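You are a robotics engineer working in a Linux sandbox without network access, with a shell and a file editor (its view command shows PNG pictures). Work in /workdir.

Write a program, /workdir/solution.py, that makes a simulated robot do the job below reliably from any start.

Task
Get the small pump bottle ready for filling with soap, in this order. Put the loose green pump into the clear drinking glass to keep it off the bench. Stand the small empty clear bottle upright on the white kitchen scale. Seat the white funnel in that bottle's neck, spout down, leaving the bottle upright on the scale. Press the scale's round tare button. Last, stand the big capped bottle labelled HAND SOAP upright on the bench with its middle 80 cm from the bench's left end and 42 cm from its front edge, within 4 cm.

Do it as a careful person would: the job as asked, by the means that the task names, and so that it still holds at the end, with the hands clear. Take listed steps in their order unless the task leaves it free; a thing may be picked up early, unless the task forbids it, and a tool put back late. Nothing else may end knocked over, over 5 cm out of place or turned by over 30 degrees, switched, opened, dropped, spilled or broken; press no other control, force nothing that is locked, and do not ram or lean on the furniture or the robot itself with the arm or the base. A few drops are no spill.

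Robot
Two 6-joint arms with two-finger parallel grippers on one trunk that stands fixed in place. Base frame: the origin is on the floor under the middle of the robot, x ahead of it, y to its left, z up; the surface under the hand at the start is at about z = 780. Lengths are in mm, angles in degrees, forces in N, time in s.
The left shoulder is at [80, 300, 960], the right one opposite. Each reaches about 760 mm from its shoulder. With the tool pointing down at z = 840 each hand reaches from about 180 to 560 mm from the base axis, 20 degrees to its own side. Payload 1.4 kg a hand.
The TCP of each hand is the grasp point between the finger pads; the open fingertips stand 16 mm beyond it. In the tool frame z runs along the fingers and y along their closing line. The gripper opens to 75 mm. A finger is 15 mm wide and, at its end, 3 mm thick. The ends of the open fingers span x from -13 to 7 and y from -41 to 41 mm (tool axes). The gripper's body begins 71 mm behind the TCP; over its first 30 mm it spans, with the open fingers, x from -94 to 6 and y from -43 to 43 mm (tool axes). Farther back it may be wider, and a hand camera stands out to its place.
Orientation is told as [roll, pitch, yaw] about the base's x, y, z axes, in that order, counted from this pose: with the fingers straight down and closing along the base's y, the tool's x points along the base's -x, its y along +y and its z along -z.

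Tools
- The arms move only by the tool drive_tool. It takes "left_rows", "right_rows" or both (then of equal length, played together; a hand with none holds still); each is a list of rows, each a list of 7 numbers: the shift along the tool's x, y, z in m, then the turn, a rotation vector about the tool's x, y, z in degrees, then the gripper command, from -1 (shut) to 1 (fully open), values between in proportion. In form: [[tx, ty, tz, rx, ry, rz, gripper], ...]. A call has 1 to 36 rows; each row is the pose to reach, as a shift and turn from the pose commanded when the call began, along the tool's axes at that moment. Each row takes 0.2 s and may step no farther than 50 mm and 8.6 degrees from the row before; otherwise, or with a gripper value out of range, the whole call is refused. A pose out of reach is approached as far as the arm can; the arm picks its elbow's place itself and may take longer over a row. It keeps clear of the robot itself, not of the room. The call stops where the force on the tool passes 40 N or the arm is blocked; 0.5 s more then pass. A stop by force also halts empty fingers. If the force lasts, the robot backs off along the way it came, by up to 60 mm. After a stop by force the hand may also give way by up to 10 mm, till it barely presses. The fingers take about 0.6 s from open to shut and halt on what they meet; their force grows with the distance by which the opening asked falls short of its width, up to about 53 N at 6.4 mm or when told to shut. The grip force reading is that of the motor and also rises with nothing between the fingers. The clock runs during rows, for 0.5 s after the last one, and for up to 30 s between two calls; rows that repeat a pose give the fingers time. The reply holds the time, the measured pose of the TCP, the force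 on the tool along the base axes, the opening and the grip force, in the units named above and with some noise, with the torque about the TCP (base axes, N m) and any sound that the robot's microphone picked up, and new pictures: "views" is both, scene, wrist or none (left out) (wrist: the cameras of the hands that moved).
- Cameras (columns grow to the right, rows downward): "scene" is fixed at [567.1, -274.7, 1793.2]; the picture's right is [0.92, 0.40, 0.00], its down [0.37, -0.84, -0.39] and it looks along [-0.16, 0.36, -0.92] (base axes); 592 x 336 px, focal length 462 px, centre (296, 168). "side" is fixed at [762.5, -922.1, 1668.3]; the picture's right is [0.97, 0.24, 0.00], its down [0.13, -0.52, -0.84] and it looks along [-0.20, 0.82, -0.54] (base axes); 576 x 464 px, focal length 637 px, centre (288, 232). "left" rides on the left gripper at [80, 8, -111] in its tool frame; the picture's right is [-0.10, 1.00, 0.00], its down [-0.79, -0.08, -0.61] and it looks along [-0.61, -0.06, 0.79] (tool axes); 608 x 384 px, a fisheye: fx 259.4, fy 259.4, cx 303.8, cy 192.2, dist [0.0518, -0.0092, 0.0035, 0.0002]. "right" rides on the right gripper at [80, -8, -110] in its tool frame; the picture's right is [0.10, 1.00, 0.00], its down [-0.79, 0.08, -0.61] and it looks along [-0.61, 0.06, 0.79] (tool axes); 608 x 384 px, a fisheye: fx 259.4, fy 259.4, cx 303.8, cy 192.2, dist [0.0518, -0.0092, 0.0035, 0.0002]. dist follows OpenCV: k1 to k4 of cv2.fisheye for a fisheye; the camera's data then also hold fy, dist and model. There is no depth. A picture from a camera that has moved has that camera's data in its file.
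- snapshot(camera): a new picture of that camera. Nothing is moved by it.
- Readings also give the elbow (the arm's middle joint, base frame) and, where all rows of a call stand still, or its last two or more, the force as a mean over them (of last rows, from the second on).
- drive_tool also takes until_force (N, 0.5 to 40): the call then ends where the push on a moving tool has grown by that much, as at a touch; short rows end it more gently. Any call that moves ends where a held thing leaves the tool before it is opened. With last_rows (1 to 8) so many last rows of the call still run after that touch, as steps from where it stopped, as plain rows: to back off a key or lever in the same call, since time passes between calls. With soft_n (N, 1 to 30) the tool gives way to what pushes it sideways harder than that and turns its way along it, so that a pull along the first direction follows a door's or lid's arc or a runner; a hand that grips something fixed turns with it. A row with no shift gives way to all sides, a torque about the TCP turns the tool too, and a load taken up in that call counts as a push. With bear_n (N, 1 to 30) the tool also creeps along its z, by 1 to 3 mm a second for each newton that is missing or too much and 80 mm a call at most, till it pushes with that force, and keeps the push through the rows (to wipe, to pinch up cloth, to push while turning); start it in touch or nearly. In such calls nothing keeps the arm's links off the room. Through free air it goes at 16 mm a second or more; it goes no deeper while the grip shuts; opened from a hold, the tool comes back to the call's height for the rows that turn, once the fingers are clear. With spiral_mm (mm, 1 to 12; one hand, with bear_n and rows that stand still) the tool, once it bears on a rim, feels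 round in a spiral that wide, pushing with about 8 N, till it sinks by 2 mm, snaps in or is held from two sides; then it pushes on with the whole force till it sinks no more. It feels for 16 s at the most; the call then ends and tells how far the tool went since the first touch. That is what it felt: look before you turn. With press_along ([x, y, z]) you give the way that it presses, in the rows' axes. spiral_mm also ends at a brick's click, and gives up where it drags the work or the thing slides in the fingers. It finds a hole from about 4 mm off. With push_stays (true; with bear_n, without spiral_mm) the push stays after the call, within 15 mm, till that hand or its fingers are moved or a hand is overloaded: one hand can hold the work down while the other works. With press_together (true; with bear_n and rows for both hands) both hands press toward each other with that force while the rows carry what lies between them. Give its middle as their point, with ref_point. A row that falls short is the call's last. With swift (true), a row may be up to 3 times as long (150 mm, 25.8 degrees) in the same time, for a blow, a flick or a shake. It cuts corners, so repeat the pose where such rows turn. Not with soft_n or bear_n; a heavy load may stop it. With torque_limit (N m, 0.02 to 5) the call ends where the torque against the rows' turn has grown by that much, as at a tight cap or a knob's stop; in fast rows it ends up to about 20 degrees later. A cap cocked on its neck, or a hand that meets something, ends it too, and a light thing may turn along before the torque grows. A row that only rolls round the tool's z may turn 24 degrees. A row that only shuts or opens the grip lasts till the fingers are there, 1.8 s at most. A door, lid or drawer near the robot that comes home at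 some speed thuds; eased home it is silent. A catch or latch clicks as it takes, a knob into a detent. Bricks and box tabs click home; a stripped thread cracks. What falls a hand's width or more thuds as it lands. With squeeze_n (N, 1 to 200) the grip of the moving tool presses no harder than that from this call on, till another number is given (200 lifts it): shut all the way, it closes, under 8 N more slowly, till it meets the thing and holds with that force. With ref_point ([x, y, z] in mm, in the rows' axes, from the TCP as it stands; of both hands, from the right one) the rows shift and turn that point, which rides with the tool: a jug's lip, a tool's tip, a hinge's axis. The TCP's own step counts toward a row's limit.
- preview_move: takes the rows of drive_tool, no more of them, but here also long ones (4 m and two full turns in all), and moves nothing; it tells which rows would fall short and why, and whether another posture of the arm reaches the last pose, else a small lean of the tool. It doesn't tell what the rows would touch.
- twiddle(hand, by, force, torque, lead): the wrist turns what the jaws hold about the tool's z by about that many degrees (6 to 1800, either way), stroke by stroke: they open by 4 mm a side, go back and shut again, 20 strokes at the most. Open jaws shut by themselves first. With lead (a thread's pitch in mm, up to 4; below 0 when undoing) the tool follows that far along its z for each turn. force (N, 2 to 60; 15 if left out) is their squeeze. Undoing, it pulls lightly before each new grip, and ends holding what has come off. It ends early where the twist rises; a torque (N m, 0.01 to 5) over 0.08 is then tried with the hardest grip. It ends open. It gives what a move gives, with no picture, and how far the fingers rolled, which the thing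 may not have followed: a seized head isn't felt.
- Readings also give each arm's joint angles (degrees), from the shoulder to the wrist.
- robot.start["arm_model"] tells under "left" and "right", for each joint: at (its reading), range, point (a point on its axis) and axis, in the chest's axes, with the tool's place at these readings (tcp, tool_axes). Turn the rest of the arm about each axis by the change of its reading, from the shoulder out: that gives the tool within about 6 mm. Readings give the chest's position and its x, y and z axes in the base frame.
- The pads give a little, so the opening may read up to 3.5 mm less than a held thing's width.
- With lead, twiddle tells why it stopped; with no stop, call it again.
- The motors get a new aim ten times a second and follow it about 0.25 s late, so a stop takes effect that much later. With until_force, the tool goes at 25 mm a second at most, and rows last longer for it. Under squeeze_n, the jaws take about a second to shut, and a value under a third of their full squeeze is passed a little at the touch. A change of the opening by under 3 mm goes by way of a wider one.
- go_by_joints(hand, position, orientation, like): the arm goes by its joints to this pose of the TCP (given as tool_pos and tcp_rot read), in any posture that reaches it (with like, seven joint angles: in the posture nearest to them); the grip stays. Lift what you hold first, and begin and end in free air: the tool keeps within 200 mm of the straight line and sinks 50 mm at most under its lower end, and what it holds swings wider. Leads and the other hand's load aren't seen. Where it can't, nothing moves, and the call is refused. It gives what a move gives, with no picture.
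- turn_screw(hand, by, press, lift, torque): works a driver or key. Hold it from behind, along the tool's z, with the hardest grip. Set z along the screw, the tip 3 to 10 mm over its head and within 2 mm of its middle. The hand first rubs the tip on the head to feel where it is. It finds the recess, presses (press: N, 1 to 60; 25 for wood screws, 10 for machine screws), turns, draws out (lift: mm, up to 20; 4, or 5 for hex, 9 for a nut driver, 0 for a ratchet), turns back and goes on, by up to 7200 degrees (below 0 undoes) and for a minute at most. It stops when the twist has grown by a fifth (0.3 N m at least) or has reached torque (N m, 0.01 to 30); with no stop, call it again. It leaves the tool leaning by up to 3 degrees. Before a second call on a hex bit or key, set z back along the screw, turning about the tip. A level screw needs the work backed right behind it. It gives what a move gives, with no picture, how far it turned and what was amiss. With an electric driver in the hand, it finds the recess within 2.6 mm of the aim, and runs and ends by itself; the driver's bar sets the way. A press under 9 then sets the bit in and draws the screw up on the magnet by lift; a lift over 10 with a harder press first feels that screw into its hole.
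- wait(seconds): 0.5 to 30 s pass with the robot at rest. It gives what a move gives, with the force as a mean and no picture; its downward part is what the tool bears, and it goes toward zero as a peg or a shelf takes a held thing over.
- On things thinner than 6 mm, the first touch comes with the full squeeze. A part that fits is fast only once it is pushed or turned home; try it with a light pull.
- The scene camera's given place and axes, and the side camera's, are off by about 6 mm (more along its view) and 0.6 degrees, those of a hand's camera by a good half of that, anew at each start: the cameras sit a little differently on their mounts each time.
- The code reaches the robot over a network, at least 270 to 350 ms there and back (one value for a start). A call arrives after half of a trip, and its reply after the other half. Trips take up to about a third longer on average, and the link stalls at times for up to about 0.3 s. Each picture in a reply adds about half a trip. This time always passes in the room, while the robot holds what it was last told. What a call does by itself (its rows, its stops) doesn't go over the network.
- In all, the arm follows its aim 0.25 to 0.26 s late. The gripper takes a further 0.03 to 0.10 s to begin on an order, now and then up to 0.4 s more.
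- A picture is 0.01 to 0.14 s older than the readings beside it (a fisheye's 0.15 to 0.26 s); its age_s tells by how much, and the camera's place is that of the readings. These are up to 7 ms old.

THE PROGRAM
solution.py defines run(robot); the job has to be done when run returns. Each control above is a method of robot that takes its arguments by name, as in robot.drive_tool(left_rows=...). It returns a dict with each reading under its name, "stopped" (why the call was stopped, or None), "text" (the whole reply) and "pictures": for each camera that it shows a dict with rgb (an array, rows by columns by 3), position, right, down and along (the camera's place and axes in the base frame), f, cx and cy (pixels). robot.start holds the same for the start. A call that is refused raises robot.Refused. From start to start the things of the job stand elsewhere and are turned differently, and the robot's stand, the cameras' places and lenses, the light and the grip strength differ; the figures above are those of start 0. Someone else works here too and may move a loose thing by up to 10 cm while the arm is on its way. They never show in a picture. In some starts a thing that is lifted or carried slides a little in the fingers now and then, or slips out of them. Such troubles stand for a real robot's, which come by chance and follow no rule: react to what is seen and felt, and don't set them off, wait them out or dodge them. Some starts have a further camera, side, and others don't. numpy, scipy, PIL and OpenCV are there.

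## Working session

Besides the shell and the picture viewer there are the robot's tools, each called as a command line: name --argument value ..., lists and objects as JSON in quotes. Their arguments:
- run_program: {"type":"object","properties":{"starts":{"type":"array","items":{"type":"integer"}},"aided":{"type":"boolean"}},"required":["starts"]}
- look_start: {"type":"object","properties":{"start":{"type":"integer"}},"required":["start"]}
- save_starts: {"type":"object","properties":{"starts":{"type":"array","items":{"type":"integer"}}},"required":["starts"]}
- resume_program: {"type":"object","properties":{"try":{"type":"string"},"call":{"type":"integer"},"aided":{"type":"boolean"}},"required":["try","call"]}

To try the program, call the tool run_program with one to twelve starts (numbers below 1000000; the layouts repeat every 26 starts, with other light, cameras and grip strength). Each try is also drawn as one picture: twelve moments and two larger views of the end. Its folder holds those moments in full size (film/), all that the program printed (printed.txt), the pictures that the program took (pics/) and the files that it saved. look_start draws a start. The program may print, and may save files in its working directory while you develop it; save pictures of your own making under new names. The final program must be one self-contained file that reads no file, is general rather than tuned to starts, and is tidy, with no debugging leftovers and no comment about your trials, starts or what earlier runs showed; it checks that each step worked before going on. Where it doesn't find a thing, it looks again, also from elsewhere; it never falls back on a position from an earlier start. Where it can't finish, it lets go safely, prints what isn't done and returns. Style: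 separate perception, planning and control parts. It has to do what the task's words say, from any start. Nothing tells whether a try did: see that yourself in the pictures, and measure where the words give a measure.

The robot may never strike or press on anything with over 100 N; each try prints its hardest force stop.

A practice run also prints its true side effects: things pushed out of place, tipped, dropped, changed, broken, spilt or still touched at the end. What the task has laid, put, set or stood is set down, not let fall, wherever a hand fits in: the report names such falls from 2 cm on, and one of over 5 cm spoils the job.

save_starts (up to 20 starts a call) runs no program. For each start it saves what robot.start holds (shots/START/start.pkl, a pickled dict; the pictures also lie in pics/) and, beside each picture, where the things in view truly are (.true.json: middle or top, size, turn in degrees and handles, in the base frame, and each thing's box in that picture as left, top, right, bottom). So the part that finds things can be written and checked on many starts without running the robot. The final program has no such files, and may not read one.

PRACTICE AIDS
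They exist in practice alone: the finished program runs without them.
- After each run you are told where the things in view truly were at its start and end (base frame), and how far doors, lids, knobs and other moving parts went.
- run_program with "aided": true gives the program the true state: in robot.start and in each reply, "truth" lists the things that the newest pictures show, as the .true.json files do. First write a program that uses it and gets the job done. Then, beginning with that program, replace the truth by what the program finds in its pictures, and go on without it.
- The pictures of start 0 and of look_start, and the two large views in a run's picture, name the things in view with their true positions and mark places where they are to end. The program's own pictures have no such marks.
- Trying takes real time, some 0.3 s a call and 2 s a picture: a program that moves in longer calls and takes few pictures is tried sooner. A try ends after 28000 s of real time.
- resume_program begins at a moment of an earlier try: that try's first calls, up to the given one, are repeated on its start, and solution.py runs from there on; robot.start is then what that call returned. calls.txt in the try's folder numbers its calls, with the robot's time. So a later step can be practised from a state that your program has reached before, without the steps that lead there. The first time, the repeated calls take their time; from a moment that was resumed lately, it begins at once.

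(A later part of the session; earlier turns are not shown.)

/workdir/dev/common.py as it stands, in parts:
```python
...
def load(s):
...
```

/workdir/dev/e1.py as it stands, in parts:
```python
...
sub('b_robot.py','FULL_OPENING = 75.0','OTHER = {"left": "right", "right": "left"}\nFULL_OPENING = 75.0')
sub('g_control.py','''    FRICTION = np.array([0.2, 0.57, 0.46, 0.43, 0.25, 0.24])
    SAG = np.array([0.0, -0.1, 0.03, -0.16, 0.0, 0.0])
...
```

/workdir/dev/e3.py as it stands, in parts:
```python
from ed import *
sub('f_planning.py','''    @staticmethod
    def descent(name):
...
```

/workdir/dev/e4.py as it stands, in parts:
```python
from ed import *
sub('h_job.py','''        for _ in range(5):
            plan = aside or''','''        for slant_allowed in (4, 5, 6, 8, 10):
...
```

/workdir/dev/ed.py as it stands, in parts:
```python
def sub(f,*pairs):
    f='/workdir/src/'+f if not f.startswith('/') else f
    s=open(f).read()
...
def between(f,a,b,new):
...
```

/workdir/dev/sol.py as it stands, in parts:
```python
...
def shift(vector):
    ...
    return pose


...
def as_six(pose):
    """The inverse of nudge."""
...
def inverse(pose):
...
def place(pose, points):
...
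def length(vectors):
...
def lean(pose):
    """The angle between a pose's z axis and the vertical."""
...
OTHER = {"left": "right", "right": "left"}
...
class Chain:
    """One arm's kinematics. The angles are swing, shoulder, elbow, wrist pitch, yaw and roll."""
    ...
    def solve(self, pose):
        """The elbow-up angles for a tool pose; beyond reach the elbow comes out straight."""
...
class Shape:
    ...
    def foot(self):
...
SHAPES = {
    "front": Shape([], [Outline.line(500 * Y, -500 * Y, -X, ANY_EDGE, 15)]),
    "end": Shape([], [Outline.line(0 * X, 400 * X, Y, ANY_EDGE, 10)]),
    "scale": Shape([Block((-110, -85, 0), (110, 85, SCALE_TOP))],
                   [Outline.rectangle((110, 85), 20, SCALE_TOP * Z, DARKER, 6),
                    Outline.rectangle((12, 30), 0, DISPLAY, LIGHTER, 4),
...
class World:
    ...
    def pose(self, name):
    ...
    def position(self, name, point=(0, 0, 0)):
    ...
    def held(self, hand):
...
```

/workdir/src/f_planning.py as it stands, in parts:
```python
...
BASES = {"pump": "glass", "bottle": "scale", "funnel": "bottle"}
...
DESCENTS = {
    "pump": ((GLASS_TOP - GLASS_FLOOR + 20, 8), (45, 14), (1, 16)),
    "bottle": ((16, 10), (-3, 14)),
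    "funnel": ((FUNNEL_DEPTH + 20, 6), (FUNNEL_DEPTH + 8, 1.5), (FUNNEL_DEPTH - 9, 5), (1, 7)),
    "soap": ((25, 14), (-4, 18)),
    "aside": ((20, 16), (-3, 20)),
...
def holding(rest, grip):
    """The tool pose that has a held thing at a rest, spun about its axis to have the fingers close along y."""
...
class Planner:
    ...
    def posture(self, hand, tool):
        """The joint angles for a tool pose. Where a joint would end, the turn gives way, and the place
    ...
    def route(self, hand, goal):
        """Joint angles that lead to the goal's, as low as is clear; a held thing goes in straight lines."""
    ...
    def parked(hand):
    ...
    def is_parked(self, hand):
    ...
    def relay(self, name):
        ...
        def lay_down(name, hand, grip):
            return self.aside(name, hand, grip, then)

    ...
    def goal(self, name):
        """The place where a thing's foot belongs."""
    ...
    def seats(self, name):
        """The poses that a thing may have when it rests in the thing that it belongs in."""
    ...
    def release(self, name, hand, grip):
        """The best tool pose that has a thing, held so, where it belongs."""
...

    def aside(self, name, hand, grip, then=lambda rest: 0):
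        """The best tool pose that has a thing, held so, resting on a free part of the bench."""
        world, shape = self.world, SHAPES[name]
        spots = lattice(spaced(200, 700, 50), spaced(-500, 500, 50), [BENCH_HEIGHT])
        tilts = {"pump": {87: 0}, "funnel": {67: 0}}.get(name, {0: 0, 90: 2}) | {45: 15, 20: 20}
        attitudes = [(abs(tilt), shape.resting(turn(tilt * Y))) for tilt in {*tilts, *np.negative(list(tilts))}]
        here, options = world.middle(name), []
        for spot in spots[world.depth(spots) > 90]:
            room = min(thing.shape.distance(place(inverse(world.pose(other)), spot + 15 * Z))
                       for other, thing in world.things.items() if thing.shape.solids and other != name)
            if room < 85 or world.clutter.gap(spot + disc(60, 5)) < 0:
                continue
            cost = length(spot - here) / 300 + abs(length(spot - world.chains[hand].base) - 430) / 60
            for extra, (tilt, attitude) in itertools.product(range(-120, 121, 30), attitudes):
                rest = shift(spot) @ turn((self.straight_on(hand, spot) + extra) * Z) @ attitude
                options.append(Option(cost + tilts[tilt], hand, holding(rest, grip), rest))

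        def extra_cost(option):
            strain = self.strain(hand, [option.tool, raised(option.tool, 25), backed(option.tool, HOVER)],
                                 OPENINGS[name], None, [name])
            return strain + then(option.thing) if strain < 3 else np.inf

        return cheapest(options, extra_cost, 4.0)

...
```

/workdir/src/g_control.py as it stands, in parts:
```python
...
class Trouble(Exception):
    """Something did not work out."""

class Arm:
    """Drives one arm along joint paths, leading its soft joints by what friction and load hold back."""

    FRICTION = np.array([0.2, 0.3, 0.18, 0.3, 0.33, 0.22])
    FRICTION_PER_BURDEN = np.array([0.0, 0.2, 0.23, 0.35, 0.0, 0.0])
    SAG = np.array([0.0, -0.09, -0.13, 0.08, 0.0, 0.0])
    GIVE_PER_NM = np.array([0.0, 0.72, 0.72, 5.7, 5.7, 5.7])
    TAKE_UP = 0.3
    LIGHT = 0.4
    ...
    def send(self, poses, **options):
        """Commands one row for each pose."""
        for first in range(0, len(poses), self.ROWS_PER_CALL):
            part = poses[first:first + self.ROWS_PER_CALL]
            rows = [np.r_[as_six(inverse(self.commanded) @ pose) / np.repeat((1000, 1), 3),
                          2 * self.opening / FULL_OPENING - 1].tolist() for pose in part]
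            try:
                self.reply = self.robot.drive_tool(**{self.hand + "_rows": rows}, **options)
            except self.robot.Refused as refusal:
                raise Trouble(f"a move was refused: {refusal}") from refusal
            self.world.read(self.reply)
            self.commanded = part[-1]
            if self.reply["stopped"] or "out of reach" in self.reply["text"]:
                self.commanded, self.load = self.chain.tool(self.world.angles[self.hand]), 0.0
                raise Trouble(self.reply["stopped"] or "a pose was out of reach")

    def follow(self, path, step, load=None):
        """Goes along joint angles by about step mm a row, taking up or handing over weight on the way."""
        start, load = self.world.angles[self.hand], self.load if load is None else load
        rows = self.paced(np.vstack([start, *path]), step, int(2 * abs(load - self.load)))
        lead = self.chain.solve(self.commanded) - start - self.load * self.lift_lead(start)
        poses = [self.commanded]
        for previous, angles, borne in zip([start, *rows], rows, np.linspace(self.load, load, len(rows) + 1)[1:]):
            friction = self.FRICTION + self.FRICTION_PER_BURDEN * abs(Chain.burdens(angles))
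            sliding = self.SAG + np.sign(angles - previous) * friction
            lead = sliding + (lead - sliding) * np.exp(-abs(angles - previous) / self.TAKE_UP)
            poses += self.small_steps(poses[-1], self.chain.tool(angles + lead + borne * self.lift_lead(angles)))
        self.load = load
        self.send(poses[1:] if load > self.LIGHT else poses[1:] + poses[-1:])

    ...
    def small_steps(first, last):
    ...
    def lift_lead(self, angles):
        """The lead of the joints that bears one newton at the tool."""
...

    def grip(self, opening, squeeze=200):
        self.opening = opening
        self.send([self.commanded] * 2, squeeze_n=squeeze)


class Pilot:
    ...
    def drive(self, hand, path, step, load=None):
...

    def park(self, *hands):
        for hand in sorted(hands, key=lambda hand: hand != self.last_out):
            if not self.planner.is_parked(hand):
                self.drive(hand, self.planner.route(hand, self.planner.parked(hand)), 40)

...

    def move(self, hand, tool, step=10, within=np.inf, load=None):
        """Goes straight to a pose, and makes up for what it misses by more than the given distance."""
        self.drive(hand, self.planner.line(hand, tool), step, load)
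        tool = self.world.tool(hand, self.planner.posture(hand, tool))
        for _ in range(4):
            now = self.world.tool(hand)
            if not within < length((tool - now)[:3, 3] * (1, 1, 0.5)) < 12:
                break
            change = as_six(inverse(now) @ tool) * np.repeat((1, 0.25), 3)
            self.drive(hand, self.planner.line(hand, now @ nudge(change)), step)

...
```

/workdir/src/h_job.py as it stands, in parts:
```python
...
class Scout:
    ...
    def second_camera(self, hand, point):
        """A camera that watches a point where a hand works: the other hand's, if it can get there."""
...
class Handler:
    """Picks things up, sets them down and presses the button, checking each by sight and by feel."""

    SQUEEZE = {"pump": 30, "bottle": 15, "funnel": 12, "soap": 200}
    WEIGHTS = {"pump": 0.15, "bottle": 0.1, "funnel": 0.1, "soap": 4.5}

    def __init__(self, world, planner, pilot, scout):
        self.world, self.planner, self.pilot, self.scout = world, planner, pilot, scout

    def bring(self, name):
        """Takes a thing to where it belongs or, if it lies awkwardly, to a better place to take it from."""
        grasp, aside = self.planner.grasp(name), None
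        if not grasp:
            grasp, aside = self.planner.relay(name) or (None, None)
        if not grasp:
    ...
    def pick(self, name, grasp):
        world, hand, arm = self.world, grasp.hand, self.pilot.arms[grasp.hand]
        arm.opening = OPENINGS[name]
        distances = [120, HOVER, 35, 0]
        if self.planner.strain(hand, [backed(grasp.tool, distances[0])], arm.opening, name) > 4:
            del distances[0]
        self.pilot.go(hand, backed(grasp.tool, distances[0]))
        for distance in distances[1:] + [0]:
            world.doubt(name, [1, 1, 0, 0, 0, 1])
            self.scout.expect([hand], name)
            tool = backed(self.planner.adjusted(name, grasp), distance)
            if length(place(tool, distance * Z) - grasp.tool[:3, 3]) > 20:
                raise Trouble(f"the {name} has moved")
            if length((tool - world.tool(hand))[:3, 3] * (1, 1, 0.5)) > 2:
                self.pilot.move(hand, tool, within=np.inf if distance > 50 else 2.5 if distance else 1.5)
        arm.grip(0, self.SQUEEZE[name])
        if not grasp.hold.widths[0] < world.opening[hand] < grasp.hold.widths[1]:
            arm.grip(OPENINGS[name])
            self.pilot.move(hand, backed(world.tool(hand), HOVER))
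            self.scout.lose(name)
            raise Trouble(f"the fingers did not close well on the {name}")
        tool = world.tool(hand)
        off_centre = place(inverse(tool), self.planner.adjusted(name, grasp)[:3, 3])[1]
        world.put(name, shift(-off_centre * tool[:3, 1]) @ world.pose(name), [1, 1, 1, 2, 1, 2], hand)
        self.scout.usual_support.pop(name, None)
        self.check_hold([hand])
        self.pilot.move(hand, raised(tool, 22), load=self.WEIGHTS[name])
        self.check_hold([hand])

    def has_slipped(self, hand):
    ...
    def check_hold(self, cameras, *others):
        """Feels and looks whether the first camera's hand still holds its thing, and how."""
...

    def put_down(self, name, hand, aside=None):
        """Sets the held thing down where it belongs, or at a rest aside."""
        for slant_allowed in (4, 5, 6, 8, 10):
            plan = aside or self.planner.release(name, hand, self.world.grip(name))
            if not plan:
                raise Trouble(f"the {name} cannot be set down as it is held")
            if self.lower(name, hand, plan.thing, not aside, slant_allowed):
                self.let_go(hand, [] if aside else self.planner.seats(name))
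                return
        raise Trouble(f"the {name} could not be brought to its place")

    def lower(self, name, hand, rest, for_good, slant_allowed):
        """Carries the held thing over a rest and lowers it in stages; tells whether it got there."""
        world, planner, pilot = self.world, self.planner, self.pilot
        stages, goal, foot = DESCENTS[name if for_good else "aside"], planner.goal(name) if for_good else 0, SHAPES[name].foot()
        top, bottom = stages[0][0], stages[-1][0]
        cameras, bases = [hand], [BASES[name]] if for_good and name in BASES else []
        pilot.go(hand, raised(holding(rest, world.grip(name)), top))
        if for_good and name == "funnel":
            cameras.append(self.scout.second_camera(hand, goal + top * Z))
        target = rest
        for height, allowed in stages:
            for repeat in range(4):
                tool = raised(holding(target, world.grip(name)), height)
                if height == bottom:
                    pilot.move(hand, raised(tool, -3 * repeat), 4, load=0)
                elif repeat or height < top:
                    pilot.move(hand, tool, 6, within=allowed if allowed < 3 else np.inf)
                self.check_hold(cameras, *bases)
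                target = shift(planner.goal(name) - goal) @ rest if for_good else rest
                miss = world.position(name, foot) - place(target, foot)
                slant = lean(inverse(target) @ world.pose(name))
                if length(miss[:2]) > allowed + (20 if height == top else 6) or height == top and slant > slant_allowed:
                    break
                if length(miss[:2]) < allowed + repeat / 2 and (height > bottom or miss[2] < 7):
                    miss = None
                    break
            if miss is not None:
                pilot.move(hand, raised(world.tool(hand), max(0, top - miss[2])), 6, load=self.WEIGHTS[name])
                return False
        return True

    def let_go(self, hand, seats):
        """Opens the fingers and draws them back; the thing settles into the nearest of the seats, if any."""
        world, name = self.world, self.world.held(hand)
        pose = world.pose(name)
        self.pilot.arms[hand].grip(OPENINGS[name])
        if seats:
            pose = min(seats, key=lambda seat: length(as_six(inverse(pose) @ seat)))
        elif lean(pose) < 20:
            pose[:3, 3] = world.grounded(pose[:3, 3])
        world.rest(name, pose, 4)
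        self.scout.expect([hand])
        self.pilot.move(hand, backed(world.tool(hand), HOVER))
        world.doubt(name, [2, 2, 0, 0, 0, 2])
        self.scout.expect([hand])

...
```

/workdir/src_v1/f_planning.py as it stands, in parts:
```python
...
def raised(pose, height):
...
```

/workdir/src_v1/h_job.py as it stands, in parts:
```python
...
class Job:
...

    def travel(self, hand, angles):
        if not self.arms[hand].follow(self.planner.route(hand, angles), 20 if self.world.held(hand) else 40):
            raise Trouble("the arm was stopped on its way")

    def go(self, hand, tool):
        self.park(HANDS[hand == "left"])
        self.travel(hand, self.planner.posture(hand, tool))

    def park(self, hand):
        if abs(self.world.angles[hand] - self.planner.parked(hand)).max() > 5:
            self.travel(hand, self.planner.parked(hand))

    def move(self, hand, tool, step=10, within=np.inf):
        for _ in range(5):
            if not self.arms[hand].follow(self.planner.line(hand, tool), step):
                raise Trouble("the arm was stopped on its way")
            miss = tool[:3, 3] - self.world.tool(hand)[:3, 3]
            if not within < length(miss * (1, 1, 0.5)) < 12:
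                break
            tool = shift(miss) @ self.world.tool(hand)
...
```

```bash
cd /workdir/dev; python - <<'E'
from dbg import *
st,T=load(0);print(st['arm_model']['left']['range'],st['arm_model']['left']['at'])
E
cat > e5.py <<'E'
from ed import *
sub('g_control.py','''class Arm:''','''class Blocked(Trouble):
    """An arm stopped because it trailed its command too far, as it may under a heavy load."""


class Arm:''','''            if self.reply["stopped"] or "out of reach" in self.reply["text"]:
                self.commanded, self.load = self.chain.tool(self.world.angles[self.hand]), 0.0
                raise Trouble(self.reply["stopped"] or "a pose was out of reach")
''','''            if reason := self.reply["stopped"]:
                self.commanded, self.load = self.chain.tool(self.world.angles[self.hand]), 0.0
                raise (Blocked if "blocked" in reason else Trouble)(reason)
''','int(2 * abs(load - self.load))','int(abs(load - self.load))','''            poses += self.small_steps(poses[-1], self.chain.tool(angles + lead + borne * self.lift_lead(angles)))
''','''            led = np.clip(angles + lead + borne * self.lift_lead(angles), Chain.LOW, Chain.HIGH)
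            poses += self.small_steps(poses[-1], self.chain.tool(led))
''','''    def grip(self, opening''','''    def resettle(self, wanted):
        """Corrects what is taken for the commanded pose if the free arm stands far off the wanted angles."""
        angles = self.world.angles[self.hand]
        miss = as_six(inverse(self.chain.tool(wanted)) @ self.chain.tool(angles))
        if length(miss[:3]) > 9 or length(miss[3:]) > 3:
            self.commanded = self.chain.tool(self.chain.solve(self.commanded) + angles - wanted)

    def grip(self, opening''')
between('g_control.py','    def park(self','    def move(self','''    def travel(self, hand, angles):
        """Goes to joint angles by a route clear of everything."""
        self.drive(hand, self.planner.route(hand, angles), 18 if self.world.held(hand) else 40)
        if self.arms[hand].load < Arm.LIGHT:
            self.arms[hand].resettle(angles)

    def park(self, *hands):
        for hand in sorted(hands, key=lambda hand: hand != self.last_out):
            if not self.planner.is_parked(hand):
                self.travel(hand, self.planner.parked(hand))

    def go(self, hand, tool):
        """Brings a hand out to a pose; the other one makes room unless it holds something."""
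        if not self.world.held(OTHER[hand]):
            self.park(OTHER[hand])
        self.last_out = hand
        self.travel(hand, self.planner.posture(hand, tool))

''')
sub('f_planning.py','then=lambda rest: 0):','then=lambda rest: 0, leeway=0.5):','extra_cost, 4.0)','extra_cost, leeway)','self.aside(name, hand, grip, then)','self.aside(name, hand, grip, then, 4.0)')
sub('h_job.py','''        self.check_hold([hand])
        self.pilot.move(hand, raised(tool, 22), load=self.WEIGHTS[name])
        self.check_hold([hand])
''','''        self.check_hold([hand])
''','''        arm.grip(0, self.SQUEEZE[name])
''','''        if length((tool - world.tool(hand))[:3, 3]) > 9:
            raise Trouble(f"the fingers did not get to the {name}")
        arm.grip(0, self.SQUEEZE[name])
''')
between('h_job.py','    def put_down(self','    def let_go(self','''    def put_down(self, name, hand, aside=None):
        """Lifts the held thing and sets it down where it belongs, or at a rest aside."""
        world, planner, lift = self.world, self.planner, self.LIFT
        for slant_allowed in (4, 5, 6, 7, 8, 10):
            try:
                if lift > 0 or not self.pilot.arms[hand].load:
                    self.pilot.move(hand, raised(world.tool(hand), max(0, lift)), load=self.WEIGHTS[name])
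                    self.check_hold([hand])
                self.pilot.park(OTHER[hand])
                plan = aside or planner.release(name, hand, world.grip(name))
                if not plan:
                    raise Trouble(f"the {name} cannot be set down as it is held")
                descent = Descent(planner, name, plan.thing, for_good=not aside)
                if self.lower(hand, descent, slant_allowed):
                    break
                lift = descent.top - descent.miss()[2]
            except Blocked:
                lift = self.LIFT
        else:
            raise Trouble(f"the {name} could not be brought to its place")
        self.let_go(hand, [] if aside else planner.seats(name))

    def lower(self, hand, descent, slant_allowed):
        """Carries the held thing over its rest and lowers it in stages; tells whether it got there."""
        cameras = [hand]
        if length(descent.miss()[:2]) > descent.stages[0][1] or descent.slant() > slant_allowed:
            self.pilot.go(hand, descent.tool(descent.top))
        if "bottle" in descent.bases:
            cameras.append(self.scout.second_camera(hand, self.world.position(descent.name)))
        self.check_hold(cameras, *descent.bases)
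        return descent.slant() < slant_allowed and all(self.reach(cameras, descent, *stage) for stage in descent.stages)

    def reach(self, cameras, descent, height, allowed):
        """Brings the held thing to a height over its rest; tells whether it is seen to be there."""
        hand, last = cameras[0], height == descent.stages[-1][0]
        for repeat in range(4):
            if last:
                self.pilot.move(hand, descent.tool(height - 3 * repeat), 4, load=0)
            elif repeat or height < descent.top:
                self.pilot.move(hand, descent.tool(height), 6, within=allowed if allowed < 3 else np.inf)
            if repeat or height < descent.top:
                self.check_hold(cameras, *descent.bases)
            miss = descent.miss()
            if length(miss[:2]) < allowed + repeat / 2 and (miss[2] < 7 or not last):
                return True
            if length(miss[:2]) > allowed + (20 if height == descent.top else 6):
                break
        return False

''')
sub('h_job.py','''    def __init__(self, world, planner, pilot, scout):''','''    LIFT = 24.0

    def __init__(self, world, planner, pilot, scout):''','"soap": 4.5}\n\n','"soap": 4.5}\n')
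open('/workdir/src/f_planning.py','a').write('''

class Descent:
    """The way of a held thing down to a rest; a rest that is for good moves along with the goal."""

    def __init__(self, planner, name, rest, for_good):
        self.planner, self.world, self.name = planner, planner.world, name
        self.first_rest, self.first_goal = rest, planner.goal(name) if for_good else None
        self.bases = [BASES[name]] if for_good and name in BASES else []
        self.stages = DESCENTS[name if for_good else "aside"]
        self.top = self.stages[0][0]

    def rest(self):
        return shift(0 if self.first_goal is None else self.planner.goal(self.name) - self.first_goal) @ self.first_rest

    def tool(self, height):
        return raised(holding(self.rest(), self.world.grip(self.name)), height)

    def miss(self):
        """Where the thing's foot is, counted from where it is to rest."""
        return place(self.world.pose(self.name) - self.rest(), SHAPES[self.name].foot())

    def slant(self):
        return lean(inverse(self.rest()) @ self.world.pose(self.name))
''')
E
python e5.py; python build.py hook.py
```

```text
[[-148.0, 173.0], [-88.0, 118.0], [0.0, 0.0], [2.0, 175.0], [-88.0, 88.0], [2.0, 178.0], [-118.0, 118.0]] [0.27, 26.67, 0.0, 93.37, 59.84, 89.59, -0.3]
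```

run_program --starts '[14,15,16,17,19,20,21,22]' --aided true

```text
start 14: the program ran to its end; ended at 404 s after 187 calls; force stops 0; side effects: none; picture: runs/019_start14/film.png
truly, at the start (base frame, mm): green pump middle [420.0, 15.0, 794.0], turned 0.0 degrees; tumbler middle [317.0, 140.0, 826.0], turned 3.0 degrees; clear bottle middle [550.0, 139.0, 844.0], turned -157.0 degrees; kitchen scale pan top [498.0, 280.0, 798.0], turned -90.0 degrees; small funnel middle [629.0, -119.0, 816.0], turned -54.0 degrees; kitchen scale tare button middle [394.0, 225.0, 799.0], slid to -0.0 (shut 0.0, open 2.0); soap refill bottle middle [714.0, 131.0, 868.0], turned 170.0 degrees; bench top [730.0, 0.0, 780.0], turned -90.0 degrees; kitchen scale middle [480.0, 280.0, 789.0], turned -90.0 degrees; mug middle [570.0, -340.0, 827.0], turned -115.0 degrees; mug middle [550.0, -490.0, 827.0], turned -75.0 degrees; green pump head middle [415.0, -70.0, 792.0], slid to -0.0 (shut 0.0, open 11.0); refill bottle cap middle [714.0, 131.0, 950.0], turned 170.0 degrees; teaspoon middle [760.0, -330.0, 787.0], turned -6.0 degrees; face cloth middle [651.0, 599.0, 783.0], its own corners [[488.0, 749.0, 783.0], [501.0, 447.0, 783.0], [805.0, 455.0, 783.0], [791.0, 757.0, 783.0]], 100% lying open; night light middle [562.0, -666.0, 800.0], turned 110.0 degrees
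truly, at the end (base frame, mm): green pump middle [320.0, 134.0, 844.0], turned -63.0 degrees; tumbler middle [317.0, 140.0, 826.0], turned 3.0 degrees; clear bottle middle [501.0, 282.0, 862.0], turned -141.0 degrees; kitchen scale pan top [498.0, 280.0, 798.0], turned -90.0 degrees; small funnel middle [501.0, 282.0, 930.0], turned -26.0 degrees; kitchen scale tare button middle [394.0, 225.0, 799.0], slid to -0.0 (shut 0.0, open 2.0); soap refill bottle middle [643.0, 1.0, 868.0], turned 153.0 degrees; bench top [730.0, 0.0, 780.0], turned -90.0 degrees
truly, parts that move: kitchen scale tare button slides from 0 (shut) to 2 (open) mm: -0 at the start, -0 to 2 on the way, -0 at the end; green pump head slides from 0 (shut) to 11 (open) mm: -0 at the start, -0 to -0 on the way, -0 at the end; kettle switch turns from 0 (shut) to 14 (open) degrees: 0 at the start, 0 to 0 on the way, 0 at the end
Trouble: stopped in row 9 (left hand): the held thing left the tool; the commanded pose is now the measured one
188 calls; cpu 45; ['159']

start 15: the program ran to its end; ended at 313 s after 141 calls; force stops 0; side effects: none; picture: runs/019_start15/film.png
truly, at the start (base frame, mm): green pump middle [420.0, 15.0, 794.0], turned 0.0 degrees; tumbler middle [340.0, 84.0, 826.0], turned -66.0 degrees; clear bottle middle [551.0, 105.0, 844.0], turned -169.0 degrees; kitchen scale pan top [498.0, 280.0, 798.0], turned -90.0 degrees; small funnel middle [662.0, 16.0, 816.0], turned 166.0 degrees; kitchen scale tare button middle [394.0, 225.0, 799.0], slid to -0.0 (shut 0.0, open 2.0); soap refill bottle middle [715.0, 112.0, 868.0], turned -84.0 degrees; bench top [730.0, 0.0, 780.0], turned -90.0 degrees; kitchen scale middle [480.0, 280.0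, 789.0], turned -90.0 degrees; mug middle [570.0, -340.0, 827.0], turned -115.0 degrees; mug middle [550.0, -490.0, 827.0], turned -75.0 degrees; green pump head middle [415.0, -70.0, 792.0], slid to -0.0 (shut 0.0, open 11.0); refill bottle cap middle [715.0, 112.0, 950.0], turned -84.0 degrees; teaspoon middle [760.0, -330.0, 787.0], turned -6.0 degrees; face cloth middle [651.0, 599.0, 783.0], its own corners [[488.0, 749.0, 783.0], [501.0, 447.0, 783.0], [805.0, 455.0, 783.0], [791.0, 757.0, 783.0]], 100% lying open; night light middle [562.0, -666.0, 800.0], turned 110.0 degrees
truly, at the end (base frame, mm): green pump middle [343.0, 76.0, 844.0], turned 40.0 degrees; tumbler middle [340.0, 84.0, 826.0], turned -66.0 degrees; clear bottle middle [497.0, 280.0, 862.0], turned -154.0 degrees; kitchen scale pan top [498.0, 280.0, 798.0], turned -90.0 degrees; small funnel middle [497.0, 280.0, 930.0], turned 173.0 degrees; kitchen scale tare button middle [394.0, 225.0, 799.0], slid to -0.0 (shut 0.0, open 2.0); soap refill bottle middle [641.0, 3.0, 868.0], turned -95.0 degrees; bench top [730.0, 0.0, 780.0], turned -90.0 degrees
truly, parts that move: kitchen scale tare button slides from 0 (shut) to 2 (open) mm: -0 at the start, -0 to 2 on the way, -0 at the end; green pump head slides from 0 (shut) to 11 (open) mm: -0 at the start, -0 to -0 on the way, -0 at the end; kettle switch turns from 0 (shut) to 14 (open) degrees: 0 at the start, 0 to 0 on the way, 0 at the end
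142 calls; cpu 34; []

start 16: the program ran to its end; ended at 384 s after 162 calls; force stops 0; side effects: none; picture: runs/019_start16/film.png
truly, at the start (base frame, mm): green pump middle [520.0, -185.0, 794.0], turned 0.0 degrees; tumbler middle [353.0, -118.0, 826.0], turned 173.0 degrees; clear bottle middle [631.0, -86.0, 844.0], turned 38.0 degrees; kitchen scale pan top [598.0, 80.0, 798.0], turned -90.0 degrees; small funnel middle [598.0, -301.0, 816.0], turned 44.0 degrees; kitchen scale tare button middle [494.0, 25.0, 799.0], slid to -0.0 (shut 0.0, open 2.0); soap refill bottle middle [793.0, -72.0, 868.0], turned -164.0 degrees; bench top [830.0, -200.0, 780.0], turned -90.0 degrees; green pump head middle [515.0, -270.0, 792.0], slid to -0.0 (shut 0.0, open 11.0); kitchen scale middle [580.0, 80.0, 789.0], turned -90.0 degrees; mug middle [670.0, -540.0, 827.0], turned -115.0 degrees; face cloth middle [751.0, 399.0, 783.0], its own corners [[588.0, 549.0, 783.0], [601.0, 247.0, 783.0], [905.0, 255.0, 783.0], [891.0, 557.0, 783.0]], 100% lying open
truly, at the end (base frame, mm): green pump middle [354.0, -111.0, 844.0], turned 130.0 degrees; tumbler middle [353.0, -118.0, 826.0], turned 173.0 degrees; clear bottle middle [599.0, 81.0, 862.0], turned 53.0 degrees; kitchen scale pan top [598.0, 80.0, 798.0], turned -90.0 degrees; small funnel middle [599.0, 81.0, 930.0], turned -109.0 degrees; kitchen scale tare button middle [494.0, 25.0, 799.0], slid to -0.0 (shut 0.0, open 2.0); soap refill bottle middle [742.0, -196.0, 868.0], turned -171.0 degrees; bench top [830.0, -200.0, 780.0], turned -90.0 degrees
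truly, parts that move: kitchen scale tare button slides from 0 (shut) to 2 (open) mm: -0 at the start, -0 to 2 on the way, -0 at the end; green pump head slides from 0 (shut) to 11 (open) mm: -0 at the start, -0 to -0 on the way, -0 at the end
Trouble: the funnel is not where it was
163 calls; cpu 51; ['64']

start 17: the program ran to its end; ended at 329 s after 135 calls; force stops 0; side effects: none; picture: runs/019_start17/film.png
truly, at the start (base frame, mm): green pump middle [470.0, -135.0, 794.0], turned 0.0 degrees; tumbler middle [483.0, -14.0, 826.0], turned 93.0 degrees; clear bottle middle [593.0, -17.0, 844.0], turned 95.0 degrees; kitchen scale pan top [548.0, 130.0, 798.0], turned -90.0 degrees; small funnel middle [602.0, -294.0, 816.0], turned 165.0 degrees; kitchen scale tare button middle [444.0, 75.0, 799.0], slid to -0.0 (shut 0.0, open 2.0); soap refill bottle middle [762.0, -22.0, 868.0], turned 143.0 degrees; bench top [780.0, -150.0, 780.0], turned -90.0 degrees; green pump head middle [465.0, -220.0, 792.0], slid to -0.0 (shut 0.0, open 11.0); kitchen scale middle [530.0, 130.0, 789.0], turned -90.0 degrees; mug middle [620.0, -490.0, 827.0], turned -115.0 degrees; face cloth middle [701.0, 449.0, 783.0], its own corners [[538.0, 599.0, 783.0], [551.0, 297.0, 783.0], [855.0, 305.0, 783.0], [841.0, 607.0, 783.0]], 100% lying open; mug middle [600.0, -640.0, 827.0], turned -75.0 degrees
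truly, at the end (base frame, mm): green pump middle [490.0, -12.0, 844.0], turned 44.0 degrees; tumbler middle [483.0, -14.0, 826.0], turned 93.0 degrees; clear bottle middle [550.0, 128.0, 862.0], turned 107.0 degrees; kitchen scale pan top [548.0, 130.0, 798.0], turned -90.0 degrees; small funnel middle [550.0, 128.0, 930.0], turned -154.0 degrees; kitchen scale tare button middle [444.0, 75.0, 799.0], slid to -0.0 (shut 0.0, open 2.0); soap refill bottle middle [696.0, -143.0, 868.0], turned 136.0 degrees; bench top [780.0, -150.0, 780.0], turned -90.0 degrees
truly, parts that move: kitchen scale tare button slides from 0 (shut) to 2 (open) mm: -0 at the start, -0 to 2 on the way, -0 at the end; green pump head slides from 0 (shut) to 11 (open) mm: -0 at the start, -0 to -0 on the way, -0 at the end
136 calls; cpu 46; ['122']

start 19: the program ran to its end; ended at 310 s after 126 calls; force stops 0; side effects: none; picture: runs/019_start19/film.png
truly, at the start (base frame, mm): green pump middle [470.0, -85.0, 794.0], turned 0.0 degrees; tumbler middle [465.0, 38.0, 826.0], turned 98.0 degrees; clear bottle middle [600.0, 3.0, 844.0], turned 78.0 degrees; kitchen scale pan top [548.0, 180.0, 798.0], turned -90.0 degrees; small funnel middle [558.0, -233.0, 816.0], turned 13.0 degrees; kitchen scale tare button middle [444.0, 125.0, 799.0], slid to -0.0 (shut 0.0, open 2.0); soap refill bottle middle [740.0, 10.0, 868.0], turned -69.0 degrees; bench top [780.0, -100.0, 780.0], turned -90.0 degrees; green pump head middle [465.0, -170.0, 792.0], slid to -0.0 (shut 0.0, open 11.0); kitchen scale middle [530.0, 180.0, 789.0], turned -90.0 degrees; mug middle [620.0, -440.0, 827.0], turned -115.0 degrees; mug middle [600.0, -590.0, 827.0], turned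 -75.0 degrees; face cloth middle [701.0, 499.0, 783.0], its own corners [[538.0, 649.0, 783.0], [551.0, 347.0, 783.0], [855.0, 355.0, 783.0], [841.0, 657.0, 783.0]], 100% lying open
truly, at the end (base frame, mm): green pump middle [471.0, 41.0, 844.0], turned 67.0 degrees; tumbler middle [465.0, 38.0, 826.0], turned 98.0 degrees; clear bottle middle [551.0, 179.0, 862.0], turned 123.0 degrees; kitchen scale pan top [548.0, 180.0, 798.0], turned -90.0 degrees; small funnel middle [551.0, 179.0, 930.0], turned 47.0 degrees; kitchen scale tare button middle [444.0, 125.0, 799.0], slid to -0.0 (shut 0.0, open 2.0); soap refill bottle middle [693.0, -92.0, 868.0], turned -78.0 degrees; bench top [780.0, -100.0, 780.0], turned -90.0 degrees
truly, parts that move: kitchen scale tare button slides from 0 (shut) to 2 (open) mm: -0 at the start, -0 to 2 on the way, -0 at the end; green pump head slides from 0 (shut) to 11 (open) mm: -0 at the start, -0 to -0 on the way, -0 at the end
127 calls; cpu 39; []

start 20: the program ran to its end; ended at 398 s after 178 calls; force stops 0; side effects: none; picture: runs/019_start20/film.png
truly, at the start (base frame, mm): green pump middle [520.0, -185.0, 794.0], turned 0.0 degrees; tumbler middle [411.0, -175.0, 826.0], turned -1.0 degrees; clear bottle middle [637.0, -79.0, 844.0], turned -76.0 degrees; kitchen scale pan top [598.0, 80.0, 798.0], turned -90.0 degrees; small funnel middle [614.0, -197.0, 816.0], turned 120.0 degrees; kitchen scale tare button middle [494.0, 25.0, 799.0], slid to -0.0 (shut 0.0, open 2.0); soap refill bottle middle [794.0, -78.0, 868.0], turned 62.0 degrees; bench top [830.0, -200.0, 780.0], turned -90.0 degrees; green pump head middle [515.0, -270.0, 792.0], slid to -0.0 (shut 0.0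, open 11.0); kitchen scale middle [580.0, 80.0, 789.0], turned -90.0 degrees; mug middle [670.0, -540.0, 827.0], turned -115.0 degrees; face cloth middle [751.0, 399.0, 783.0], its own corners [[588.0, 549.0, 783.0], [601.0, 247.0, 783.0], [905.0, 255.0, 783.0], [891.0, 557.0, 783.0]], 100% lying open
truly, at the end (base frame, mm): green pump middle [417.0, -172.0, 844.0], turned 10.0 degrees; tumbler middle [411.0, -175.0, 826.0], turned -1.0 degrees; clear bottle middle [598.0, 80.0, 862.0], turned -32.0 degrees; kitchen scale pan top [598.0, 80.0, 798.0], turned -90.0 degrees; small funnel middle [598.0, 80.0, 930.0], turned 115.0 degrees; kitchen scale tare button middle [494.0, 25.0, 799.0], slid to -0.0 (shut 0.0, open 2.0); soap refill bottle middle [742.0, -195.0, 868.0], turned 88.0 degrees; bench top [830.0, -200.0, 780.0], turned -90.0 degrees
truly, parts that move: kitchen scale tare button slides from 0 (shut) to 2 (open) mm: -0 at the start, -0 to 2 on the way, -0 at the end; green pump head slides from 0 (shut) to 11 (open) mm: -0 at the start, -0 to -0 on the way, -0 at the end
Trouble: the soap could not be brought to its place
179 calls; cpu 50; ['118', '121', '122', '123', '124', '125', '125', '126', '127']

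start 21: the program ran to its end; ended at 296 s after 128 calls; force stops 0; side effects: none; picture: runs/019_start21/film.png
truly, at the start (base frame, mm): green pump middle [463.0, 201.0, 794.0], turned 45.0 degrees; tumbler middle [293.0, 143.0, 826.0], turned 146.0 degrees; clear bottle middle [485.0, 385.0, 844.0], turned 37.0 degrees; kitchen scale pan top [331.0, 444.0, 798.0], turned -45.0 degrees; small funnel middle [564.0, 308.0, 816.0], turned 96.0 degrees; kitchen scale tare button middle [296.0, 332.0, 799.0], slid to -0.0 (shut 0.0, open 2.0); soap refill bottle middle [598.0, 482.0, 868.0], turned 91.0 degrees; bench top [693.0, 410.0, 780.0], turned -45.0 degrees; kitchen scale middle [318.0, 431.0, 789.0], turned -45.0 degrees; green pump head middle [520.0, 138.0, 792.0], slid to -0.0 (shut 0.0, open 11.0); refill bottle cap middle [598.0, 482.0, 950.0], turned 91.0 degrees
truly, at the end (base frame, mm): green pump middle [291.0, 135.0, 843.0], turned 8.0 degrees; tumbler middle [293.0, 143.0, 826.0], turned 146.0 degrees; clear bottle middle [333.0, 444.0, 862.0], turned 68.0 degrees; small funnel middle [333.0, 444.0, 930.0], turned 122.0 degrees; kitchen scale tare button middle [296.0, 332.0, 799.0], slid to -0.0 (shut 0.0, open 2.0); soap refill bottle middle [629.0, 349.0, 868.0], turned 70.0 degrees; bench top [693.0, 410.0, 780.0], turned -45.0 degrees; kitchen scale middle [318.0, 431.0, 789.0], turned -45.0 degrees; face cloth middle [213.0, 778.0, 783.0], its own corners [[-8.0, 768.0, 783.0], [215.0, 564.0, 783.0], [424.0, 785.0, 783.0], [201.0, 989.0, 783.0]], 100% lying open
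truly, parts that move: kitchen scale tare button slides from 0 (shut) to 2 (open) mm: -0 at the start, -0 to 2 on the way, -0 at the end; green pump head slides from 0 (shut) to 11 (open) mm: -0 at the start, -0 to -0 on the way, -0 at the end
129 calls; cpu 52; []

start 22: the program ran to its end; ended at 300 s after 128 calls; force stops 0; side effects: none; picture: runs/019_start22/film.png
truly, at the start (base frame, mm): green pump middle [420.0, -85.0, 794.0], turned 0.0 degrees; tumbler middle [423.0, 36.0, 826.0], turned 174.0 degrees; clear bottle middle [539.0, 15.0, 844.0], turned -175.0 degrees; kitchen scale pan top [498.0, 180.0, 798.0], turned -90.0 degrees; small funnel middle [623.0, -211.0, 816.0], turned -107.0 degrees; kitchen scale tare button middle [394.0, 125.0, 799.0], slid to -0.0 (shut 0.0, open 2.0); soap refill bottle middle [690.0, 33.0, 868.0], turned -153.0 degrees; bench top [730.0, -100.0, 780.0], turned -90.0 degrees; green pump head middle [415.0, -170.0, 792.0], slid to -0.0 (shut 0.0, open 11.0); kitchen scale middle [480.0, 180.0, 789.0], turned -90.0 degrees; mug middle [570.0, -440.0, 827.0], turned -115.0 degrees; mug middle [550.0, -590.0, 827.0], turned -75.0 degrees; face cloth middle [651.0, 499.0, 783.0], its own corners [[488.0, 649.0, 783.0], [501.0, 347.0, 783.0], [805.0, 355.0, 783.0], [791.0, 657.0, 783.0]], 100% lying open; refill bottle cap middle [690.0, 33.0, 950.0], turned -153.0 degrees; teaspoon middle [760.0, -430.0, 787.0], turned -6.0 degrees
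truly, at the end (base frame, mm): green pump middle [429.0, 40.0, 844.0], turned 42.0 degrees; tumbler middle [423.0, 36.0, 826.0], turned 174.0 degrees; clear bottle middle [495.0, 180.0, 862.0], turned -176.0 degrees; kitchen scale pan top [498.0, 180.0, 798.0], turned -90.0 degrees; small funnel middle [495.0, 180.0, 930.0], turned -69.0 degrees; kitchen scale tare button middle [394.0, 125.0, 799.0], slid to -0.0 (shut 0.0, open 2.0); soap refill bottle middle [652.0, -92.0, 868.0], turned -161.0 degrees; bench top [730.0, -100.0, 780.0], turned -90.0 degrees
truly, parts that move: kitchen scale tare button slides from 0 (shut) to 2 (open) mm: -0 at the start, -0 to 2 on the way, -0 at the end; green pump head slides from 0 (shut) to 11 (open) mm: -0 at the start, -0 to -0 on the way, -0 at the end
129 calls; cpu 39; ['115']
```

```bash
cd /workdir; ls; wc -l src/*; cd dev; ./tr 019_start20 108 140 220
```

```text
dev
pics
runs
shots
solution.py
src
src_v1
src_v2
start0
view
   119 src/a_geometry.py
   101 src/b_robot.py
   253 src/c_shapes.py
   499 src/d_perception.py
   120 src/e_finder.py
   360 src/f_planning.py
   147 src/g_control.py
   471 src/h_job.py
  2070 total
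108 move right t 255.7 [ 669.7 -118.5 958.4] err [0.7 0.6 1.2] F [-3.9 -2.3 0.4] w 74.9
109 look right [ 0.3 -0.3 -0.1] soa0.56 fun0.83 bot0.67
109 SEEK_NEARBY soap
109 find soap right 0.17[ 718. -119.] 0.16[753. 70.] 0.16[730. -94.] 0.15[ 672. -102.]
109 try soap 0.26 [730. -94. 868.] 0 0
109 try soap 0.27 [ 718. -119. 868.] 0 0
110 move right t 259.5 [ 711.9 -106.1 953.4] err [0.1 0.5 0.1] F [-5.6 -2. 0.2] w 74.9
111 look right [-0.5 -0. -0.6] soa0.61 fun0.91
112 move right t 262.6 [749.9 -95.2 950.8] err [-0.1 -0.2 0.8] F [-9.8 -3.8 0.1] w 74.9
113 look right [-0.2 0. -0.8] soa0.68
114 move right t 265.6 [784. -85.4 949. ] err [ 0.1 -0.3 1.8] F [-9.3 -2.7 0.5] w 74.9
115 look right [-0. -0.2 -0.2] soa0.75
116 grip (0, 200) w 31.7 52.0
117 look right [0. 0. 0.] soa0.79 grip [167.3 0.5 20. 13.1 -94.1 -12. ]
117 SEEK_IN_HAND soap
117 look right [0. 0. 0.] soa0.79 grip [167.2 0.5 19.9 13.1 -94. -12. ]
117 look right [0. 0. 0.] soa0.79 grip [167.1 0.4 19.8 13. -94. -11.9]
117 PUT_DOWN soap right
118 true soap refill bottle [794, -78, 868] -> [784, -82, 870]
118 TEXT stopped in row 9 (right hand): the arm was blocked; the commanded pose is now the measured one []
118 TROUBLE stopped in row 9 (right hand): the arm was blocked; the commanded pose is now the measured one
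119 true soap refill bottle [784, -82, 870] -> [792, -79, 920]
119 move right t 274.6 [ 781.7 -87.1 1007.3] err [ 1.4 0.2 29.4] F [14.9 3.9 -3.8] w 31.7
120 look right [0. 0. 0.] soa0.76 grip [167. -0.4 20.7 12.8 -94.3 -12.2]
120 SEEK_IN_HAND soap
120 look right [0. 0. 0.] soa0.76 grip [166.9 -0.5 20.5 12.7 -94.1 -12.2]
120 look right [-0. 0. 0.] soa0.76 grip [166.8 -0.5 20.5 12.5 -94.1 -12.1]
120 LOWER right
121 true soap refill bottle [792, -79, 920] -> [733, -193, 869]
121 TEXT stopped in row 10 (right hand): the arm was blocked; the commanded pose is now the measured one []
121 TROUBLE stopped in row 10 (right hand): the arm was blocked; the commanded pose is now the measured one
122 true soap refill bottle [733, -193, 869] -> [724, -194, 880]
122 TEXT stopped in row 9 (right hand): the arm was blocked; the commanded pose is now the measured one []
122 TROUBLE stopped in row 9 (right hand): the arm was blocked; the commanded pose is now the measured one
123 true soap refill bottle [724, -194, 880] -> [719, -195, 907]
123 TEXT stopped in row 9 (right hand): the arm was blocked; the commanded pose is now the measured one []
123 TROUBLE stopped in row 9 (right hand): the arm was blocked; the commanded pose is now the measured one
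124 true soap refill bottle [719, -195, 907] -> [715, -196, 932]
124 TEXT stopped in row 9 (right hand): the arm was blocked; the commanded pose is now the measured one []
124 TROUBLE stopped in row 9 (right hand): the arm was blocked; the commanded pose is now the measured one
125 true soap refill bottle [715, -196, 932] -> [710, -197, 956]
125 TEXT stopped in row 9 (right hand): the arm was blocked; the commanded pose is now the measured one []
125 TROUBLE stopped in row 9 (right hand): the arm was blocked; the commanded pose is now the measured one
125 TROUBLE the soap could not be brought to its place
125 RECOVER left
125 RECOVER right
125 PUT_DOWN soap right
126 true soap refill bottle [710, -197, 956] -> [705, -198, 981]
126 TEXT stopped in row 9 (right hand): the arm was blocked; the commanded pose is now the measured one []
126 TROUBLE stopped in row 9 (right hand): the arm was blocked; the commanded pose is now the measured one
127 true soap refill bottle [705, -198, 981] -> [700, -199, 1002]
127 TEXT stopped in row 9 (right hand): the arm was blocked; the commanded pose is now the measured one []
127 TROUBLE stopped in row 9 (right hand): the arm was blocked; the commanded pose is now the measured one
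128 true soap refill bottle [700, -199, 1002] -> [698, -199, 1018]
128 TEXT stopped in row 9 (right hand): the arm was blocked; the commanded pose is now the measured one []
128 TROUBLE stopped in row 9 (right hand): the arm was blocked; the commanded pose is now the measured one
129 true soap refill bottle [698, -199, 1018] -> [710, -197, 1065]
129 move right t 303.8 [ 696.4 -205.1 1150.1] err [ 4.2 0.7 24.7] F [ 9.9 1.6 -1.9] w 31.7
130 look right [ 0. -0. 0.] soa0.79 grip [166.2 -2.3 24.1 12.7 -95.3 -12.7]
130 SEEK_IN_HAND soap
130 look right [ 0. -0. -0.] soa0.79 grip [164. 0.6 29.2 13.4 -96.2 -11.5]
130 look right [ 0. -0. -0.] soa0.79 grip [164. 0.7 29.1 13.7 -96.1 -11.8]
130 LOWER right
131 true soap refill bottle [710, -197, 1065] -> [482, -291, 889]
131 move right t 310.0 [ 462.2 -300.7 970.1] err [18.2 2.9 2.3] F [-1.3 2.1 -0.1] w 31.7
132 look right [-0.5 0.8 -1.7] sca0.37 soa0.79 pum0.52 fun0.78 gla0.64 bot0.68 end0.42 grip [166. 2. 22.2 13.2 -94.4 -11.2]
132 SEEK_IN_HAND soap
132 look right [0. 0. 0.] soa0.81 grip [165.6 2. 21.9 12.9 -94.2 -11. ]
132 look right [-0. 0. 0.] soa0.80 grip [165.6 1.7 21.6 12.1 -94.1 -10.6]
132 REACH
133 true soap refill bottle [482, -291, 889] -> [482, -293, 882]
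133 move right t 313.2 [ 462. -300.8 962.4] err [18. 3.1 -5. ] F [ 2.7 -0.5 -5.1] w 31.7
134 look right [-0.1 0.2 -0.7] sca0.28 soa0.81 pum0.48 fun0.69 gla0.66 bot0.68 end0.07 grip [165.8 1.5 21.7 13. -94.1 -11.4]
134 SEEK_IN_HAND soap
134 look right [ 0. -0. 0.] soa0.79 grip [165.1 1.3 22.1 12.8 -93.9 -11.4]
134 look right [ 0. -0. -0.] soa0.81 grip [165.5 1.8 20.9 13.6 -93.5 -11.8]
135 true soap refill bottle [482, -293, 882] -> [483, -293, 886]
135 move right t 316.4 [ 462.5 -301.5 965.7] err [19.1 2.7 -1.2] F [ 3.4 -0.6 -6.7] w 31.7
136 look right [-0.1 0.1 -0.2] sca0.31 soa0.79 pum0.53 fun0.73 gla0.66 bot0.68 end0.56 grip [165.1 2.5 22.5 12.8 -94.1 -10.8]
136 SEEK_IN_HAND soap
136 look right [ 0. -0. 0.] soa0.81 grip [164.8 2.4 21.9 12.4 -93.7 -10.6]
136 look right [ 0. -0. -0.] soa0.79 grip [164.9 2.1 21.5 11.2 -93.7 -9.7]
137 move right t 319.7 [ 462. -302.6 964.6] err [19.2 2.3 -1.9] F [ 5.9 1.3 -8.2] w 31.7
138 look right [-0. 0.1 0.6] sca0.29 soa0.80 pum0.53 fun0.70 gla0.82 bot0.68 end0.64 grip [165. 2.3 21.4 12.5 -93.6 -10.7]
138 SEEK_IN_HAND soap
138 look right [ 0. -0. -0.] soa0.80 grip [164.8 2.2 21.1 12.1 -93.4 -10.5]
138 look right [ 0. -0. -0.] soa0.80 grip [164.7 2.2 21.5 11.3 -93.6 -9.8]
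138 LOWER right
139 move right t 322.5 [ 461.9 -302.2 966.4] err [19.7 2.8 0.3] F [ 3.1 -0.3 -5.6] w 31.7
140 look right [-0. 0.3 0.8] sca0.30 soa0.80 pum0.52 fun0.69 gla0.83 bot0.69 end0.72 grip [165.1 2.2 20.8 12.4 -93.3 -10.7]
140 SEEK_IN_HAND soap
140 look right [ 0. -0. -0.] soa0.81 grip [165.1 2.1 20.5 11.9 -93.2 -10.4]
140 look right [-0. 0. 0.] soa0.80 grip [165. 2.1 20.7 12.1 -93.3 -10.6]
140 REACH
```

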